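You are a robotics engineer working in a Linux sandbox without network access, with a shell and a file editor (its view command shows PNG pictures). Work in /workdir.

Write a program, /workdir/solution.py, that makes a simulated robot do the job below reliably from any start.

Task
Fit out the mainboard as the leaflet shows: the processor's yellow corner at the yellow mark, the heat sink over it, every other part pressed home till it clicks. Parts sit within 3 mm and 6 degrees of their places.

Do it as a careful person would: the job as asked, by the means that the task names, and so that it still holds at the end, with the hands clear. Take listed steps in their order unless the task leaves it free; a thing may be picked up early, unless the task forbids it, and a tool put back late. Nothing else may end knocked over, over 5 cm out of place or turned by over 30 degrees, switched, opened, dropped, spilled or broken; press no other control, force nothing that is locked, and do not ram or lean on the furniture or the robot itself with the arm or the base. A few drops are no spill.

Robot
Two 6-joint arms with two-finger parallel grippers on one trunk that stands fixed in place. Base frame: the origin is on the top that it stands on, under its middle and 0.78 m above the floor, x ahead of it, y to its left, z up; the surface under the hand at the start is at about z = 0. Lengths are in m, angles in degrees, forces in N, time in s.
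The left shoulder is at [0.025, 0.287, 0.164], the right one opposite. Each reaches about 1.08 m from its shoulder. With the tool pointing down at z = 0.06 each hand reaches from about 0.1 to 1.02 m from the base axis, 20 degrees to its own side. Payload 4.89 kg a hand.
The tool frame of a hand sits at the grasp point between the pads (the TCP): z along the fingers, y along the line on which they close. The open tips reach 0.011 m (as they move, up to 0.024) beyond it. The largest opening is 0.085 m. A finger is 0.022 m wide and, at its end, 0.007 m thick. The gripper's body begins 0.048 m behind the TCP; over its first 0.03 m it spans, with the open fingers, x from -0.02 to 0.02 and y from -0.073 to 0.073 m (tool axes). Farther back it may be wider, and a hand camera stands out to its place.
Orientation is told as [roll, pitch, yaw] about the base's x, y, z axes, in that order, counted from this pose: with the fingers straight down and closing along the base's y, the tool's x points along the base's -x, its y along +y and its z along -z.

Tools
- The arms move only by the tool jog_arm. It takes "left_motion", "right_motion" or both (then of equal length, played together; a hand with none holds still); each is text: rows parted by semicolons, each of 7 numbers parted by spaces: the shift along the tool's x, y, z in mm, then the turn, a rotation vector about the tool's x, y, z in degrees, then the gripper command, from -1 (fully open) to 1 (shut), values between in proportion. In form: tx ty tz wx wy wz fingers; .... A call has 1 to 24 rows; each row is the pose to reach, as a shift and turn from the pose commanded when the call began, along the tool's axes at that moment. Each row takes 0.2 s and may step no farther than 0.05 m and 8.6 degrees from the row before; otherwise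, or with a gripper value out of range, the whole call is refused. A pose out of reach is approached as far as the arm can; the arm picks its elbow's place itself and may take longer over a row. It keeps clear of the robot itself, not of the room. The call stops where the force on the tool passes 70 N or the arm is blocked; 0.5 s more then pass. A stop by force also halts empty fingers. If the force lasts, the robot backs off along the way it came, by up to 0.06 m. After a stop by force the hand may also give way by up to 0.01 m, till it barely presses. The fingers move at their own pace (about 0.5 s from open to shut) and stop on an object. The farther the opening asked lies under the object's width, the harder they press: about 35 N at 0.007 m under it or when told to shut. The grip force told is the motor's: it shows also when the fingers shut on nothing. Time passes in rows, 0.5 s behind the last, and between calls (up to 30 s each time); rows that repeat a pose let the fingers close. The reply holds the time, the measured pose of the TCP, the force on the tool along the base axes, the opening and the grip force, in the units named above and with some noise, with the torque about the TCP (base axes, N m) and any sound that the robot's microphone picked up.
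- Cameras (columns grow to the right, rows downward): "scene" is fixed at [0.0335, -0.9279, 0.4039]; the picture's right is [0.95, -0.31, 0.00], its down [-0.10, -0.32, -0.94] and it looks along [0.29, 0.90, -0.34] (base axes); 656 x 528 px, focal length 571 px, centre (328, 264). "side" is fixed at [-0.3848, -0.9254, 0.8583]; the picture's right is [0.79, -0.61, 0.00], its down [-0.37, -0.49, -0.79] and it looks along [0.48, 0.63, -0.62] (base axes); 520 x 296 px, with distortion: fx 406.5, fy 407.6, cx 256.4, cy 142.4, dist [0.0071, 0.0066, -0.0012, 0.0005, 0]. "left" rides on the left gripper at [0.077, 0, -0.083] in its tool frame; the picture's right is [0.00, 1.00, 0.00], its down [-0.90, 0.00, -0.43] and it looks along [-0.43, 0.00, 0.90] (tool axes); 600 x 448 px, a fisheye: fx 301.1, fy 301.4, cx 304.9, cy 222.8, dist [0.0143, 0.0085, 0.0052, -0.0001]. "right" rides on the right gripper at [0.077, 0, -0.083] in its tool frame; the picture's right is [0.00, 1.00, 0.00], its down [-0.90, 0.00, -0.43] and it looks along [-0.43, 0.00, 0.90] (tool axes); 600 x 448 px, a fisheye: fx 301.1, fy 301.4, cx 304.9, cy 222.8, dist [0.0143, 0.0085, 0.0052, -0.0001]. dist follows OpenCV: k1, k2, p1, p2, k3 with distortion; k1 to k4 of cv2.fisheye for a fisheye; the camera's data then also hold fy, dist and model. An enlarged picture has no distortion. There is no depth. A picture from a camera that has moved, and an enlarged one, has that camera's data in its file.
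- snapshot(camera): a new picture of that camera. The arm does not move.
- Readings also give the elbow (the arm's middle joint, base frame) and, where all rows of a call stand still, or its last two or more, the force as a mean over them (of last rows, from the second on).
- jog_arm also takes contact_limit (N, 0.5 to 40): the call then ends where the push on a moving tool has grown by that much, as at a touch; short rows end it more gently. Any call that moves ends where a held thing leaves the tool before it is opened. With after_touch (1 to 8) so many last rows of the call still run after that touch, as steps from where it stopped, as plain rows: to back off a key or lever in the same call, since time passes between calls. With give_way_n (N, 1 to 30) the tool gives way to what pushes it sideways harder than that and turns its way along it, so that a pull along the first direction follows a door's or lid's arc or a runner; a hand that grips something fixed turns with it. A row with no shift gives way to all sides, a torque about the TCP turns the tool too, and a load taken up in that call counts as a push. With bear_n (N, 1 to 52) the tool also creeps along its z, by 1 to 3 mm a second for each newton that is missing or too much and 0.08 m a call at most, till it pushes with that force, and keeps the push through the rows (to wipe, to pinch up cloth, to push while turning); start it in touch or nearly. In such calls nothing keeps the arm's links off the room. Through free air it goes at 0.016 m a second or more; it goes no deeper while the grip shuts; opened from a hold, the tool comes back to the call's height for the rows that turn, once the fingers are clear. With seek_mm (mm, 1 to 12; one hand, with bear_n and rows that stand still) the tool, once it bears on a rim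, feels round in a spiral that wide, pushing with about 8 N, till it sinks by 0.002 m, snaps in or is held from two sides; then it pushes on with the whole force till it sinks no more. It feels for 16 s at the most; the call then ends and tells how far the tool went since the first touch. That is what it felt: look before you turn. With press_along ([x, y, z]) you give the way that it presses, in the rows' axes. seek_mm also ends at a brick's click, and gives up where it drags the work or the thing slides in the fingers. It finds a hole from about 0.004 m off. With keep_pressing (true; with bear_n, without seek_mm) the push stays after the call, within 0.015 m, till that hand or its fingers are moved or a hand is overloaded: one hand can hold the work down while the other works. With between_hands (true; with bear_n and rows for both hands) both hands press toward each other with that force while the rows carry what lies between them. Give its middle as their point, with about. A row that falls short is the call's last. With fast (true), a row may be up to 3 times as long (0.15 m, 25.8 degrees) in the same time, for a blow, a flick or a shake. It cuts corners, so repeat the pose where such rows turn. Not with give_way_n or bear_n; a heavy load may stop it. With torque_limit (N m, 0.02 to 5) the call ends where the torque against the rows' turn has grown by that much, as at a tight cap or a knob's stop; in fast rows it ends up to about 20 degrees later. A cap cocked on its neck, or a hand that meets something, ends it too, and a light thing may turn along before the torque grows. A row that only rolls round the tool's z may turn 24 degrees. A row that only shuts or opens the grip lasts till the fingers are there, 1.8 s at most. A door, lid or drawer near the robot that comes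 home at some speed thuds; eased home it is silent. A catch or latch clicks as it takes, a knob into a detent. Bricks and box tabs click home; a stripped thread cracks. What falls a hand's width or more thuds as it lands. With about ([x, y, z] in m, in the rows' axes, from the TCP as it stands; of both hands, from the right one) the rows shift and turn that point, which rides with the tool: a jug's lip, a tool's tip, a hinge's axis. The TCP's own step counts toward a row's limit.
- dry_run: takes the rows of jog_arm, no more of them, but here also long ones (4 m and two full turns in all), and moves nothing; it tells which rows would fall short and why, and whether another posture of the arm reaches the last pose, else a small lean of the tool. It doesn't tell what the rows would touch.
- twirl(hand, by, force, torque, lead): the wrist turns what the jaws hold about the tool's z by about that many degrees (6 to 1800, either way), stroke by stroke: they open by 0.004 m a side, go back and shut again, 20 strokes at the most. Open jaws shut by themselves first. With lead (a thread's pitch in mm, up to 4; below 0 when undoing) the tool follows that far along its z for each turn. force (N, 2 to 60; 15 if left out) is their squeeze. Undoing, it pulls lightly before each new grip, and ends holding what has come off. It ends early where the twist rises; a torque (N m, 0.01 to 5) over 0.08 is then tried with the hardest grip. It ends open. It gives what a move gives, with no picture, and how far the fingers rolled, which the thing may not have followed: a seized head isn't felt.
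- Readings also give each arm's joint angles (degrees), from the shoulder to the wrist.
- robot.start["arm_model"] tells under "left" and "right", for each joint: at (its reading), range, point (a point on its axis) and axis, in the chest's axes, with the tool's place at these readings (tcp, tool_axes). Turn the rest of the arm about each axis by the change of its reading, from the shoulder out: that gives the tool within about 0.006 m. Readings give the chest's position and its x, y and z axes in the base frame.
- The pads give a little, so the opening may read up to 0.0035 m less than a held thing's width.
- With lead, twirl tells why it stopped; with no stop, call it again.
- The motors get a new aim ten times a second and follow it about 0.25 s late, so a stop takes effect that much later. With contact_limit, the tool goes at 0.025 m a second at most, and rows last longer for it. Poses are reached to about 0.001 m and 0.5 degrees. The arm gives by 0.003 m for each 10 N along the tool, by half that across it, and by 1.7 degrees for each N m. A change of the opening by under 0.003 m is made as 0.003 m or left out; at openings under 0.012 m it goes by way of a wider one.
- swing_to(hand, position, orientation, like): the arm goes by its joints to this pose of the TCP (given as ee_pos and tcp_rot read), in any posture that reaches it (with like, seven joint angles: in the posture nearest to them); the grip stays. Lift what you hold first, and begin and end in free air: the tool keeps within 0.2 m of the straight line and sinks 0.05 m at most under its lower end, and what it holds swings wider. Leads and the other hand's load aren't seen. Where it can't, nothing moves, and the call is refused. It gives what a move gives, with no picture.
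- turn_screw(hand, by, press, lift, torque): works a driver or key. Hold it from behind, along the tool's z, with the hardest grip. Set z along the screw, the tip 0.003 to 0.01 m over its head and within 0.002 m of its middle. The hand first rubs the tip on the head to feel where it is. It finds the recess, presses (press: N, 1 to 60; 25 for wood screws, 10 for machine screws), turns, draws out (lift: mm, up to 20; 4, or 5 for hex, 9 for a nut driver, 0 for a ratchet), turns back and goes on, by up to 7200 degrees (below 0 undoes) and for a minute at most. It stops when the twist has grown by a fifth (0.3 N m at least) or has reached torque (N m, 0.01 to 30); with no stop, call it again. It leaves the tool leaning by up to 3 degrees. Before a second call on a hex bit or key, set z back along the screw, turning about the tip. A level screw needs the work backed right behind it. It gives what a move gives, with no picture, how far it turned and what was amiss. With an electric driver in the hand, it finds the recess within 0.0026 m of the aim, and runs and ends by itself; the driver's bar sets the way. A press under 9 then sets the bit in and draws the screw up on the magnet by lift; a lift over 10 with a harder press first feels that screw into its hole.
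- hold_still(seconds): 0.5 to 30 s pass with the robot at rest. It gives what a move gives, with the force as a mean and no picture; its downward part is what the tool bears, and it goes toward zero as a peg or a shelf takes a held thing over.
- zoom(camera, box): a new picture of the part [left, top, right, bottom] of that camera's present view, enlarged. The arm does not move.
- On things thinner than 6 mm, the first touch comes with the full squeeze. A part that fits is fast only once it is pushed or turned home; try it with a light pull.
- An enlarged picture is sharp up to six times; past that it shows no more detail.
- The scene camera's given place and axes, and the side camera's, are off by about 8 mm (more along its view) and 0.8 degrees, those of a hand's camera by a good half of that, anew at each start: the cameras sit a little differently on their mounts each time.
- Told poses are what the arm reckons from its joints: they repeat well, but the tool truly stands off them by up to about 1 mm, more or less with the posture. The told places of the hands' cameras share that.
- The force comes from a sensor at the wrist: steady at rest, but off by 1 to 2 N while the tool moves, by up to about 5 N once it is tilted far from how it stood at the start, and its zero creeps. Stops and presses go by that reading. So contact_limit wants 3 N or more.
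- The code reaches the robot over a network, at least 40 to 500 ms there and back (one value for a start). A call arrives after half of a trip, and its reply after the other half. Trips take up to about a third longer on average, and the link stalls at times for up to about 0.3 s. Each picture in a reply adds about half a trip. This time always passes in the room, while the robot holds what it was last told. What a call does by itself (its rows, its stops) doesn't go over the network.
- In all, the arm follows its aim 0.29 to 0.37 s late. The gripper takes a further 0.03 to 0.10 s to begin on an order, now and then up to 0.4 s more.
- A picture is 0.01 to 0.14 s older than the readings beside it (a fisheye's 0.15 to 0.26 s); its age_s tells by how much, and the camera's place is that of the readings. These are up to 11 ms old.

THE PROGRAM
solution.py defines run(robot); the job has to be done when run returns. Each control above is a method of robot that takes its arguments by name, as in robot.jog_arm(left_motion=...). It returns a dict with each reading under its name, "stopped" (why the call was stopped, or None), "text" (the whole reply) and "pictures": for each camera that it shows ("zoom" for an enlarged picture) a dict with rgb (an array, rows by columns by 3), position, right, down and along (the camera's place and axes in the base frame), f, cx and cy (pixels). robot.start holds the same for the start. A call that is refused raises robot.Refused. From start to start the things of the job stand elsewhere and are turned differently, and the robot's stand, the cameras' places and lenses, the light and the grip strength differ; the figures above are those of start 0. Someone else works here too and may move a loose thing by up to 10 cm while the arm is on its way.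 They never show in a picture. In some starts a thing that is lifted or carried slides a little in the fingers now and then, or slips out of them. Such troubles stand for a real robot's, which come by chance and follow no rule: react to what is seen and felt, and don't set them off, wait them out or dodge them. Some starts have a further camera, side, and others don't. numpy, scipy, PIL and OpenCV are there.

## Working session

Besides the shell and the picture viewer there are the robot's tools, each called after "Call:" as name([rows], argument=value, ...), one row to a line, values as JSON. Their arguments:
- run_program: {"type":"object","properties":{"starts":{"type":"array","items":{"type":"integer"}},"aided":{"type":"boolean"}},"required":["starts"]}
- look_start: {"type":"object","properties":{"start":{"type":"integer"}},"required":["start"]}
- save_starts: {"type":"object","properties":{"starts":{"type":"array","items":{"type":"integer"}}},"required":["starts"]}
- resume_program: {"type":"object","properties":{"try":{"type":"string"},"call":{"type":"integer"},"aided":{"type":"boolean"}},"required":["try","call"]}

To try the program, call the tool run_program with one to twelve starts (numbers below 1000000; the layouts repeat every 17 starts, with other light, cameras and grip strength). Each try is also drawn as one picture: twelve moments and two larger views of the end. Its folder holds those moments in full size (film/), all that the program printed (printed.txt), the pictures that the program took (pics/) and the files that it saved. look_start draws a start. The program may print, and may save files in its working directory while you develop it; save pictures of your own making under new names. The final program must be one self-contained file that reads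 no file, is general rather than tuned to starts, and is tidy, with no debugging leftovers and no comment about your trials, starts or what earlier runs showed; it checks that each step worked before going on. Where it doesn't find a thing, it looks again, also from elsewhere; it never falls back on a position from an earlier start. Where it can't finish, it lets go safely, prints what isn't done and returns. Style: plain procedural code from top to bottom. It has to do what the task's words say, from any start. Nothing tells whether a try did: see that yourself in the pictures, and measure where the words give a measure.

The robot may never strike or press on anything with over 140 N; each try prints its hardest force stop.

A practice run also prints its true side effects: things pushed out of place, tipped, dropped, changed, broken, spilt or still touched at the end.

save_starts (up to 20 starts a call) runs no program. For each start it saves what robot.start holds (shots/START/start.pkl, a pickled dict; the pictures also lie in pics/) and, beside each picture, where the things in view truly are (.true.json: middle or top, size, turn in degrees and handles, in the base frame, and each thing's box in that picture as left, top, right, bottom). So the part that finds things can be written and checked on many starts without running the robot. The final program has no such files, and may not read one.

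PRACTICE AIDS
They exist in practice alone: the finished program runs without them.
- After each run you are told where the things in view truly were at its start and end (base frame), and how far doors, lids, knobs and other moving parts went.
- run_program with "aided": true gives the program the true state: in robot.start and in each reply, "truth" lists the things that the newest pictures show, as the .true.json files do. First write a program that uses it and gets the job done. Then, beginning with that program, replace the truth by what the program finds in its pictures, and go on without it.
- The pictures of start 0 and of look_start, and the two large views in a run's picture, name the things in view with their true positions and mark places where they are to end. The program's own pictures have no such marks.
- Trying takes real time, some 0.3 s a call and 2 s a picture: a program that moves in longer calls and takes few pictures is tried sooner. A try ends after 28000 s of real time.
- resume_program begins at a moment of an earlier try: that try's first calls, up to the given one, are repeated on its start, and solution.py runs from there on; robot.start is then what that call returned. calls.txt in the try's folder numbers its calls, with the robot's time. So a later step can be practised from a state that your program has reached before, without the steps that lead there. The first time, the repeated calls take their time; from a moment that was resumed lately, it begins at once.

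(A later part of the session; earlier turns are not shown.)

Call:
run_program(starts=[0,1,2,8])

```text
start 0: the program ran to its end; ended at 651 s after 335 calls; force stops 0; side effects: none; picture: runs/014_start0/film.png
truly, at the start (base frame, m): processor middle [0.288, -0.214, 0.017], turned -89.0 degrees; round heat sink middle [0.526, -0.253, 0.018], turned -93.0 degrees; chipset heat sink middle [0.309, -0.4, 0.013], turned -123.0 degrees; regulator heat sink middle [0.339, -0.17, 0.012], turned 10.0 degrees; regulator heat sink middle [0.335, -0.263, 0.015], turned 88.0 degrees; coin cell middle [0.289, -0.272, 0.017], turned -89.0 degrees; beeper middle [0.634, -0.313, 0.007], turned 167.0 degrees; red memory stick middle [0.233, 0.27, 0.026], turned -76.0 degrees; red memory stick middle [0.24, 0.244, 0.026], turned -76.0 degrees; red memory stick middle [0.246, 0.218, 0.026], turned -76.0 degrees; red memory stick middle [0.253, 0.192, 0.026], turned -76.0 degrees; push pin middle [0.372, -0.452, 0.007], turned -112.0 degrees; push pin middle [0.21, -0.436, 0.007], turned -57.0 degrees; push pin middle [0.509, -0.155, 0.007], turned -125.0 degrees; push pin middle [0.449, -0.172, 0.007], turned 117.0 degrees; processor fan middle [0.491, -0.385, 0.008], turned 95.0 degrees
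truly, at the end (base frame, m): processor middle [0.395, 0.0, 0.019], turned -90.0 degrees; round heat sink middle [0.526, -0.253, 0.018], turned -93.0 degrees; chipset heat sink middle [0.28, -0.08, 0.023], turned -90.0 degrees; regulator heat sink middle [0.46, -0.026, 0.026], turned 90.0 degrees; regulator heat sink middle [0.46, 0.026, 0.026], turned 90.0 degrees; coin cell middle [0.285, -0.261, 0.014], turned -93.0 degrees; beeper middle [0.304, -0.046, 0.022], turned -43.0 degrees; red memory stick middle [0.233, 0.27, 0.026], turned -76.0 degrees; red memory stick middle [0.24, 0.244, 0.026], turned -76.0 degrees; red memory stick middle [0.246, 0.218, 0.026], turned -76.0 degrees; red memory stick middle [0.253, 0.192, 0.026], turned -76.0 degrees; push pin middle [0.372, -0.452, 0.007], turned -112.0 degrees; push pin middle [0.21, -0.436, 0.007], turned -57.0 degrees; push pin middle [0.509, -0.155, 0.007], turned -125.0 degrees; push pin middle [0.449, -0.172, 0.007], turned 117.0 degrees; processor fan middle [0.491, -0.385, 0.008], turned 95.0 degrees
Not done: coin cell, memory stick, memory stick, memory stick, memory stick, round heat sink, push pin, push pin, push pin, push pin, fan, blue card, yellow card

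start 1: the program ran to its end; ended at 986 s after 532 calls; force stops 0; side effects: none; picture: runs/014_start1/film.png
truly, at the start (base frame, m): processor middle [0.28, -0.222, 0.017], turned -90.0 degrees; round heat sink middle [0.48, -0.25, 0.018], turned -84.0 degrees; chipset heat sink middle [0.149, -0.237, 0.009], turned 21.0 degrees; regulator heat sink middle [0.378, -0.187, 0.014], turned -28.0 degrees; regulator heat sink middle [0.361, -0.356, 0.015], turned -135.0 degrees; coin cell middle [0.28, -0.28, 0.017], turned -90.0 degrees; beeper middle [0.214, -0.201, 0.007], turned 176.0 degrees; red memory stick middle [0.333, 0.284, 0.026], turned -94.0 degrees; red memory stick middle [0.331, 0.257, 0.026], turned -94.0 degrees; red memory stick middle [0.329, 0.23, 0.026], turned -94.0 degrees; red memory stick middle [0.327, 0.203, 0.026], turned -94.0 degrees; push pin middle [0.53, -0.039, 0.007], turned 118.0 degrees; push pin middle [0.531, 0.076, 0.007], turned -17.0 degrees; push pin middle [0.197, -0.07, 0.007], turned -100.0 degrees; push pin middle [0.374, -0.466, 0.007], turned 137.0 degrees; processor fan middle [0.554, -0.406, 0.008], turned 171.0 degrees
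truly, at the end (base frame, m): processor middle [0.395, 0.0, 0.019], turned -90.0 degrees; round heat sink middle [0.48, -0.25, 0.018], turned -84.0 degrees; chipset heat sink middle [0.28, -0.08, 0.023], turned 90.0 degrees; regulator heat sink middle [0.46, 0.026, 0.026], turned -90.0 degrees; regulator heat sink middle [0.46, -0.026, 0.026], turned -90.0 degrees; coin cell middle [0.266, -0.026, 0.019], turned -63.0 degrees; beeper middle [0.304, -0.046, 0.022], turned -42.0 degrees; red memory stick middle [0.608, 0.363, 0.003], turned -90.0 degrees; red memory stick middle [0.39, -0.09, 0.032], turned -90.0 degrees; red memory stick middle [0.523, 0.454, 0.003], turned -49.0 degrees; red memory stick middle [0.39, -0.065, 0.032], turned -90.0 degrees; push pin middle [0.53, -0.039, 0.007], turned 118.0 degrees; push pin middle [0.531, 0.076, 0.007], turned -17.0 degrees; push pin middle [0.197, -0.07, 0.007], turned -100.0 degrees; push pin middle [0.374, -0.466, 0.007], turned 137.0 degrees; processor fan middle [0.554, -0.406, 0.008], turned 171.0 degrees
Not done: memory stick, memory stick, memory stick, round heat sink, push pin, push pin, push pin, push pin, fan, blue card, yellow card

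start 2: the program crashed; ended at 1043 s after 538 calls; force stops 0; side effects: none; picture: runs/014_start2/film.png
truly, at the start (base frame, m): processor middle [0.28, -0.222, 0.017], turned -90.0 degrees; round heat sink middle [0.485, -0.245, 0.018], turned -90.0 degrees; chipset heat sink middle [0.28, -0.35, 0.017], turned -90.0 degrees; regulator heat sink middle [0.341, -0.176, 0.012], turned -65.0 degrees; regulator heat sink middle [0.423, -0.326, 0.011], turned -163.0 degrees; coin cell middle [0.28, -0.28, 0.017], turned -90.0 degrees; beeper middle [0.528, -0.127, 0.007], turned 13.0 degrees; red memory stick middle [0.198, 0.268, 0.026], turned -78.0 degrees; red memory stick middle [0.204, 0.242, 0.026], turned -78.0 degrees; red memory stick middle [0.209, 0.215, 0.026], turned -78.0 degrees; red memory stick middle [0.215, 0.189, 0.026], turned -78.0 degrees; push pin middle [0.335, -0.428, 0.007], turned 121.0 degrees; push pin middle [0.43, -0.277, 0.007], turned 177.0 degrees; push pin middle [0.577, -0.356, 0.007], turned 169.0 degrees; push pin middle [0.241, -0.137, 0.017], turned 0.0 degrees; processor fan middle [0.642, -0.23, 0.008], turned 23.0 degrees
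truly, at the end (base frame, m): processor middle [0.395, 0.0, 0.019], turned -90.0 degrees; round heat sink middle [0.395, 0.001, 0.039], turned -90.0 degrees; chipset heat sink middle [0.28, -0.08, 0.023], turned -90.0 degrees; regulator heat sink middle [0.46, 0.026, 0.026], turned -90.0 degrees; regulator heat sink middle [0.46, -0.026, 0.026], turned -90.0 degrees; coin cell middle [0.266, -0.026, 0.019], turned -97.0 degrees; beeper middle [0.304, -0.046, 0.022], turned -177.0 degrees; red memory stick middle [0.39, -0.065, 0.032], turned -90.0 degrees; red memory stick middle [0.39, 0.066, 0.032], turned -90.0 degrees; red memory stick middle [0.39, 0.088, 0.032], turned -90.0 degrees; red memory stick middle [0.39, -0.088, 0.032], turned -90.0 degrees; push pin middle [0.435, 0.04, 0.032], turned 160.0 degrees; push pin middle [0.43, -0.277, 0.007], turned 177.0 degrees; push pin middle [0.355, -0.04, 0.032], turned -163.0 degrees; push pin middle [0.241, -0.137, 0.017], turned 0.0 degrees; processor fan middle [0.642, -0.23, 0.008], turned 23.0 degrees
Traceback (most recent call last):
  File "solution.py", line 1780, in run
    while undone and "board" in things and do_step(undone[0]):
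                                           ~~~~~~~^^^^^^^^^^^
  File "solution.py", line 1765, in do_step
    trouble = carry(name, *move, home=move[1] == fixture and HANDLING[kind_name]["clicks"])
  File "solution.py", line 1526, in carry
    trouble = take(name, hand, grasp)
  File "solution.py", line 1381, in take
    trouble = travel(hand, tool @ shift(z=-45))
  File "solution.py", line 723, in travel
    stopped = jog(hand, rows)
  File "solution.py", line 1838, in jog
    st=_jog(hand,poses,opening,**o); t=now['reply']['text']
  File "solution.py", line 421, in jog
    now["reply"] = now["robot"].jog_arm(**{hand + "_motion": rows}, **options)
                   ~~~~~~~~~~~~~~~~~~~~^^^^^^^^^^^^^^^^^^^^^^^^^^^^^^^^^^^^^^^
Refused: row 1 steps farther than a row can; nothing moved

start 8: the program crashed; ended at 929 s after 392 calls; force stops 0; side effects: none; picture: runs/014_start8/film.png
truly, at the start (base frame, m): processor middle [0.23, -0.222, 0.017], turned -90.0 degrees; round heat sink middle [0.431, -0.238, 0.018], turned -92.0 degrees; chipset heat sink middle [0.211, -0.394, 0.016], turned -73.0 degrees; regulator heat sink middle [0.298, -0.207, 0.015], turned -151.0 degrees; regulator heat sink middle [0.323, -0.344, 0.015], turned -7.0 degrees; coin cell middle [0.23, -0.28, 0.017], turned -90.0 degrees; beeper middle [0.234, -0.153, 0.007], turned 114.0 degrees; red memory stick middle [0.224, 0.287, 0.026], turned -115.0 degrees; red memory stick middle [0.213, 0.262, 0.026], turned -115.0 degrees; red memory stick middle [0.201, 0.238, 0.026], turned -115.0 degrees; red memory stick middle [0.19, 0.213, 0.026], turned -115.0 degrees; push pin middle [0.039, -0.207, 0.007], turned -52.0 degrees; push pin middle [0.325, -0.459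, 0.007], turned 166.0 degrees; push pin middle [0.407, -0.457, 0.007], turned -143.0 degrees; push pin middle [0.481, -0.367, 0.007], turned 100.0 degrees; processor fan middle [0.548, -0.356, 0.008], turned -172.0 degrees
truly, at the end (base frame, m): processor middle [0.345, 0.0, 0.019], turned -90.0 degrees; round heat sink middle [0.431, -0.238, 0.018], turned -92.0 degrees; chipset heat sink middle [0.23, -0.08, 0.023], turned 90.0 degrees; regulator heat sink middle [0.41, 0.026, 0.026], turned -90.0 degrees; regulator heat sink middle [0.41, -0.026, 0.026], turned -90.0 degrees; coin cell middle [0.216, -0.026, 0.019], turned -66.0 degrees; beeper middle [0.254, -0.046, 0.022], turned 104.0 degrees; red memory stick middle [0.224, 0.287, 0.026], turned -115.0 degrees; red memory stick middle [0.213, 0.262, 0.026], turned -115.0 degrees; red memory stick middle [0.201, 0.238, 0.026], turned -115.0 degrees; red memory stick middle [0.19, 0.213, 0.026], turned -115.0 degrees; push pin middle [0.039, -0.207, 0.007], turned -52.0 degrees; push pin middle [0.325, -0.459, 0.007], turned 166.0 degrees; push pin middle [0.407, -0.457, 0.007], turned -143.0 degrees; push pin middle [0.481, -0.367, 0.007], turned 100.0 degrees; processor fan middle [0.548, -0.356, 0.008], turned -172.0 degrees
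Traceback (most recent call last):
  File "solution.py", line 1780, in run
    while undone and "board" in things and do_step(undone[0]):
                                           ~~~~~~~^^^^^^^^^^^
  File "solution.py", line 1750, in do_step
    if not locate(name):
           ~~~~~~^^^^^^
  File "solution.py", line 1628, in locate
    if name in things and look_closely(name):
                          ~~~~~~~~~~~~^^^^^^
  File "solution.py", line 1618, in look_closely
    views = look_round(hand, outline_of(name), name) or look_round(OTHER[hand], outline_of(name), name)
            ~~~~~~~~~~^^^^^^^^^^^^^^^^^^^^^^^^^^^^^^
  File "solution.py", line 812, in look_round
    if travel(hand, tool) is None:
       ~~~~~~^^^^^^^^^^^^
  File "solution.py", line 723, in travel
    stopped = jog(hand, rows)
  File "solution.py", line 1838, in jog
    st=_jog(hand,poses,opening,**o); t=now['reply']['text']
  File "solution.py", line 421, in jog
    now["reply"] = now["robot"].jog_arm(**{hand + "_motion": rows}, **options)
                   ~~~~~~~~~~~~~~~~~~~~^^^^^^^^^^^^^^^^^^^^^^^^^^^^^^^^^^^^^^^
Refused: motion must be text of numbers, spaces and semicolons
```

```bash
cd /workdir; tail -20 /tmp/ps.log; ls runs | tail -8; wc -l src/*.py dbg.py
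```

```text
Mem:            3984        1310        2252          13         647        2674
  RSS %CPU CMD
17040  0.3 /process_api --firecracker-init --addr 0.0.0.0:2024 --max-ws-buffer-size 32768 --block-lo
Mem:            3984        1035        2517          13         658        2948
  RSS %CPU CMD
Mem:            3984         834        2785          13         592        3150
  RSS %CPU CMD
14096  0.3 /process_api --firecracker-init --addr 0.0.0.0:2024 --max-ws-buffer-size 32768 --block-lo
 3948  0.0 ps -eo rss,pcpu,cmd --sort=-rss
 3524  0.0 bash /dev/fd/3
Mem:            3984         350        3414          13         447        3634
013_start6
013_start7
013_start8
013_start9
014_start0
014_start1
014_start2
014_start8
  137 src/a_geom.py
  110 src/b_fit.py
  206 src/c_arm.py
  146 src/d_things.py
  131 src/e_move.py
   90 src/f_look.py
  187 src/g_plan.py
  115 src/h_calib.py
  231 src/h_find.py
  203 src/i_handle.py
  230 src/j_job.py
   54 dbg.py
 1840 total
```

```bash
cd /workdir; cat src/a_geom.py src/b_fit.py
```

```text
"""Fits out the mainboard as its leaflet shows.

Lengths are in mm, angles in degrees, poses are 4 x 4 matrices in the base frame.
"""
from functools import cache

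import cv2
import numpy as np
from scipy.optimize import least_squares
from scipy.spatial import ConvexHull, cKDTree
from scipy.spatial.transform import Rotation

# ---------------------------------------------------------------- poses

EX, EY, EZ = np.eye(3)


def unit(v):
    v = np.asarray(v, float)
    return v / (np.linalg.norm(v, axis=-1, keepdims=True) + 1e-12)


def shift(x=0.0, y=0.0, z=0.0):
    pose = np.eye(4)
    pose[:3, 3] = x, y, z
    return pose


def turn(axis, degrees):
    pose = np.eye(4)
    pose[:3, :3] = Rotation.from_rotvec(unit(axis) * degrees, degrees=True).as_matrix()
    return pose


def frame(origin, x_axis, z_axis):
    """The pose with this z axis, and its x axis as near to the given one as can be."""
    z = unit(z_axis)
    x = unit(x_axis - z * (z @ x_axis))
    pose = shift(*origin)
    pose[:3, :3] = np.column_stack([x, np.cross(z, x), z])
    return pose


def inverse(pose):
    back = np.eye(4)
    back[:3, :3] = pose[:3, :3].T
    back[:3, 3] = -pose[:3, :3].T @ pose[:3, 3]
    return back


def apply(pose, points):
    return np.asarray(points, float) @ pose[:3, :3].T + pose[:3, 3]


def from_step(step):
    """The pose for a shift (mm) and a rotation vector (degrees)."""
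    pose = shift(*step[:3])
    pose[:3, :3] = Rotation.from_rotvec(step[3:], degrees=True).as_matrix()
    return pose


def to_step(pose):
    return np.r_[pose[:3, 3], Rotation.from_matrix(pose[:3, :3]).as_rotvec(degrees=True)]


def angle_between(a, b):
    return np.degrees(np.arccos(np.clip(unit(a) @ unit(b), -1, 1)))


def heading(v):
    return np.degrees(np.arctan2(v[1], v[0]))


def wrapped(degrees, period=360.0):
    return (degrees + period / 2) % period - period / 2


# ---------------------------------------------------------------- shapes made of convex pieces


def box(x0, x1, y0, y1, z0, z1):
    return np.array([[x, y, z] for x in (x0, x1) for y in (y0, y1) for z in (z0, z1)], float)


def block(x, y, length, width, z0, z1):
    return box(x - length / 2, x + length / 2, y - width / 2, y + width / 2, z0, z1)


def cone(r0, r1, z0, z1, x=0.0, y=0.0, sides=24):
    a = np.arange(sides) * 2 * np.pi / sides
    return np.vstack([np.c_[x + r * np.cos(a), y + r * np.sin(a), np.full(sides, z)] for r, z in ((r0, z0), (r1, z1))])


def prism(outline, z0, z1):
    return np.array([[x, y, z] for x, y in outline for z in (z0, z1)], float)


def make_shape(pieces, spacing=1.0):
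    """Lists each convex piece's planes, and points along its edges with the normals of the two faces there."""
    corners = np.vstack(pieces)
    planes, rows, first = [], [], 0
    for number, piece in enumerate(pieces):
        hull = ConvexHull(piece)
        planes.append(np.unique(hull.equations.round(5), axis=0))
        for a, neighbours in enumerate(hull.neighbors):
            for k, b in enumerate(neighbours):
                n1, n2 = hull.equations[a, :3], hull.equations[b, :3]
                if b > a and n1 @ n2 < 0.9999:
                    i, j = np.delete(hull.simplices[a], k)
                    count = max(1, round(np.linalg.norm(piece[i] - piece[j]) / spacing))
                    rows += [[first + i, first + j, (n + 0.5) / count, number, *n1, *n2] for n in range(count)]
        first += len(piece)
    rows = np.array(rows)
    ends, share = rows[:, :2].astype(int), rows[:, 2:3]
    start, stop = corners[ends[:, 0]], corners[ends[:, 1]]
    return dict(pieces=pieces, corners=corners, planes=planes, ends=ends, share=share, piece=rows[:, 3].astype(int),
                points=start + share * (stop - start), along=unit(stop - start), n1=rows[:, 4:7], n2=rows[:, 7:10])


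def entry_depth(planes, origins, rays):
    """How far along each ray it enters a convex piece; infinite where it misses."""
    slope = rays @ planes[:, :3].T
    height = origins @ planes[:, :3].T + planes[:, 3]
    t = -height / np.where(np.abs(slope) < 1e-9, 1e-9, slope)
    enter = np.where(slope < 0, t, -np.inf).max(axis=1)
    leave = np.where(slope > -1e-9, t, np.inf).min(axis=1)
    return np.where((enter < leave) & (leave > 0), enter, np.inf)


def hidden(shape, pose, points, eye):
    """Which of these points the shape hides from the eye."""
    back = inverse(pose)
    points, eye = apply(back, points), apply(back, eye)
    blocked = np.zeros(len(points), bool)
    for planes in shape["planes"]:
        blocked |= entry_depth(planes, points, eye - points) < 1
    return blocked


# ---------------------------------------------------------------- pictures and fitting shapes to them


def project(view, points):
    q = apply(inverse(view["pose"]), points)
    flat = q[..., :2] / np.maximum(q[..., 2:], 1e-6)
    if "dist" in view:
        r = np.hypot(q[..., 0], q[..., 1])[..., None] + 1e-9
        theta = np.arctan2(r, q[..., 2:])
        flat = q[..., :2] / r * theta * np.polyval([*view["dist"][::-1], 1], theta ** 2)
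    return flat * view["f"] + view["centre"]


def rays(view, pixels):
    """Directions, in the base frame, of the rays through these pixels of an enlarged picture."""
    flat = (np.asarray(pixels, float) - view["centre"]) / view["f"]
    return unit(np.concatenate([flat, np.ones(flat.shape[:-1] + (1,))], axis=-1)) @ view["pose"][:3, :3].T


def on_level(view, pixels, z):
    eye, ray = view["pose"][:3, 3], rays(view, pixels)
    return eye + ray * (z - eye[2]) / ray[..., 2:]


def in_picture(view, pixels, margin=3):
    rows, columns = view["rgb"].shape[:2]
    return (pixels >= margin).all(axis=-1) & (pixels[..., 0] < columns - margin) & (pixels[..., 1] < rows - margin)


def sample(image, pixels):
    grid = pixels.reshape(pixels.shape[0], -1, 2).astype(np.float32)
    values = cv2.remap(image, grid, None, cv2.INTER_LINEAR, borderMode=cv2.BORDER_REPLICATE)
    return values.reshape(pixels.shape[:-1] + image.shape[2:])


def edge_image(view):
    """The picture on a scale on which edges between dark faces count too."""
    if "edges" not in view:
        view["edges"] = np.sqrt(cv2.GaussianBlur(view["rgb"].astype(np.float32), (0, 0), 0.9) + 8)
    return view["edges"]


def visible_edges(shape, pose, view):
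    """Numbers of the shape's edge points that this picture shows."""
    eye = view["pose"][:3, 3]
    to_eye = unit(apply(inverse(pose), eye) - shape["points"])
    facing1, facing2 = (np.sum(shape[n] * to_eye, axis=1) for n in ("n1", "n2"))
    crease = (np.sum(shape["n1"] * shape["n2"], axis=1) < 0.8) & (facing1 > 0) & (facing2 > 0) & ("outline" not in view)
    chosen = np.flatnonzero((crease | (facing1 * facing2 < 0)) & (np.abs(np.sum(shape["along"] * to_eye, axis=1)) < 0.97))
    chosen = chosen[in_picture(view, project(view, apply(pose, shape["points"][chosen])))]
    lifted = apply(pose, shape["points"][chosen] + 0.06 * unit(shape["n1"] + shape["n2"])[chosen])
    return chosen[~(hidden(shape, pose, lifted, eye) | behind(view["covers"], lifted, eye))]


def match_edges(shape, pose, view, chosen, reach):
    """Looks across each edge point, as far as reach, for the picture's edge.

    Gives the normal of the plane through the eye and the edge found, and how clear that edge is (0 to 1).
    """
    points = apply(pose, shape["points"][chosen])
    at = project(view, points)
    along = unit(project(view, points + 0.1 * shape["along"][chosen] @ pose[:3, :3].T) - at)
    across = np.c_[-along[:, 1], along[:, 0]]
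    span = max(2.5, reach * view["f"] / np.median(np.linalg.norm(points - view["pose"][:3, 3], axis=1)))
    offsets = np.arange(-np.ceil(span) - 2, np.ceil(span) + 3)
    line = at[:, None] + offsets[:, None] * across[:, None]
    profile = sum(sample(edge_image(view), line + s * along[:, None]) for s in (-2, 0, 2)) / 3
    slope = np.linalg.norm(profile[:, 2:] - profile[:, :-2], axis=2) / 2
    before, middle, after = slope[:, :-2], slope[:, 1:-1], slope[:, 2:]
    clear = np.where((middle >= before) & (middle > after), middle ** 2 / (middle ** 2 + 0.2 ** 2), 0)
    best = np.argmax(clear * np.exp(-(offsets[2:-2] / span) ** 2), axis=1)
    before, middle, after, clear = (a[np.arange(len(best)), best] for a in (before, middle, after, clear))
    fraction = np.clip(np.nan_to_num((before - after) / (2 * (before - 2 * middle + after) - 1e-9)), -0.5, 0.5)
    found = at + (offsets[2:-2][best] + fraction)[:, None] * across
    return unit(np.cross(rays(view, found), rays(view, found + along))), clear


def fit_edges(shape, pose, views, slack, reaches=(2.0, 1.2, 0.7, 0.5), axes=None):
    """Moves the shape till its edges lie on the pictures' edges.

    slack tells how far it may well be off: three shifts and three turns about the given axes (else its own).
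    Gives the pose, and the share of its edges that the pictures bear out.
    """
    axes = pose if axes is None else axes
    moved, score = np.zeros(6), 0.0
    stiffness = np.diag(1 / np.maximum(np.array(slack, float), 1e-3) ** 2)
    for reach in reaches:
        seen = []
        for view in views:
            chosen = visible_edges(shape, pose, view)
            if len(chosen) > 3:
                seen.append((chosen, *match_edges(shape, pose, view, chosen, reach),
                             np.tile(view["pose"][:3, 3], (len(chosen), 1))))
        if not seen:
            return pose, 0.0
        chosen, normals, clear, eyes = (np.concatenate(column) for column in zip(*seen))
        for _ in range(5):
            points = apply(pose, shape["points"][chosen])
            miss = np.sum(normals * (points - eyes), axis=1)
            weight = clear / (1 + (miss / (0.4 * reach)) ** 2) ** 2 * 300 * len(seen) / len(miss)
            local = normals @ axes[:3, :3]
            slopes = np.c_[local, np.radians(np.cross(apply(inverse(axes), points), local))]
            step = -np.linalg.solve(slopes.T @ (slopes * weight[:, None]) + stiffness,
                                    slopes.T @ (weight * miss) + stiffness @ moved)
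            pose = axes @ from_step(step) @ inverse(axes) @ pose
            moved += step
        score = np.mean(clear * np.exp(-(miss / (0.7 * reach)) ** 2))
    return pose, score
```

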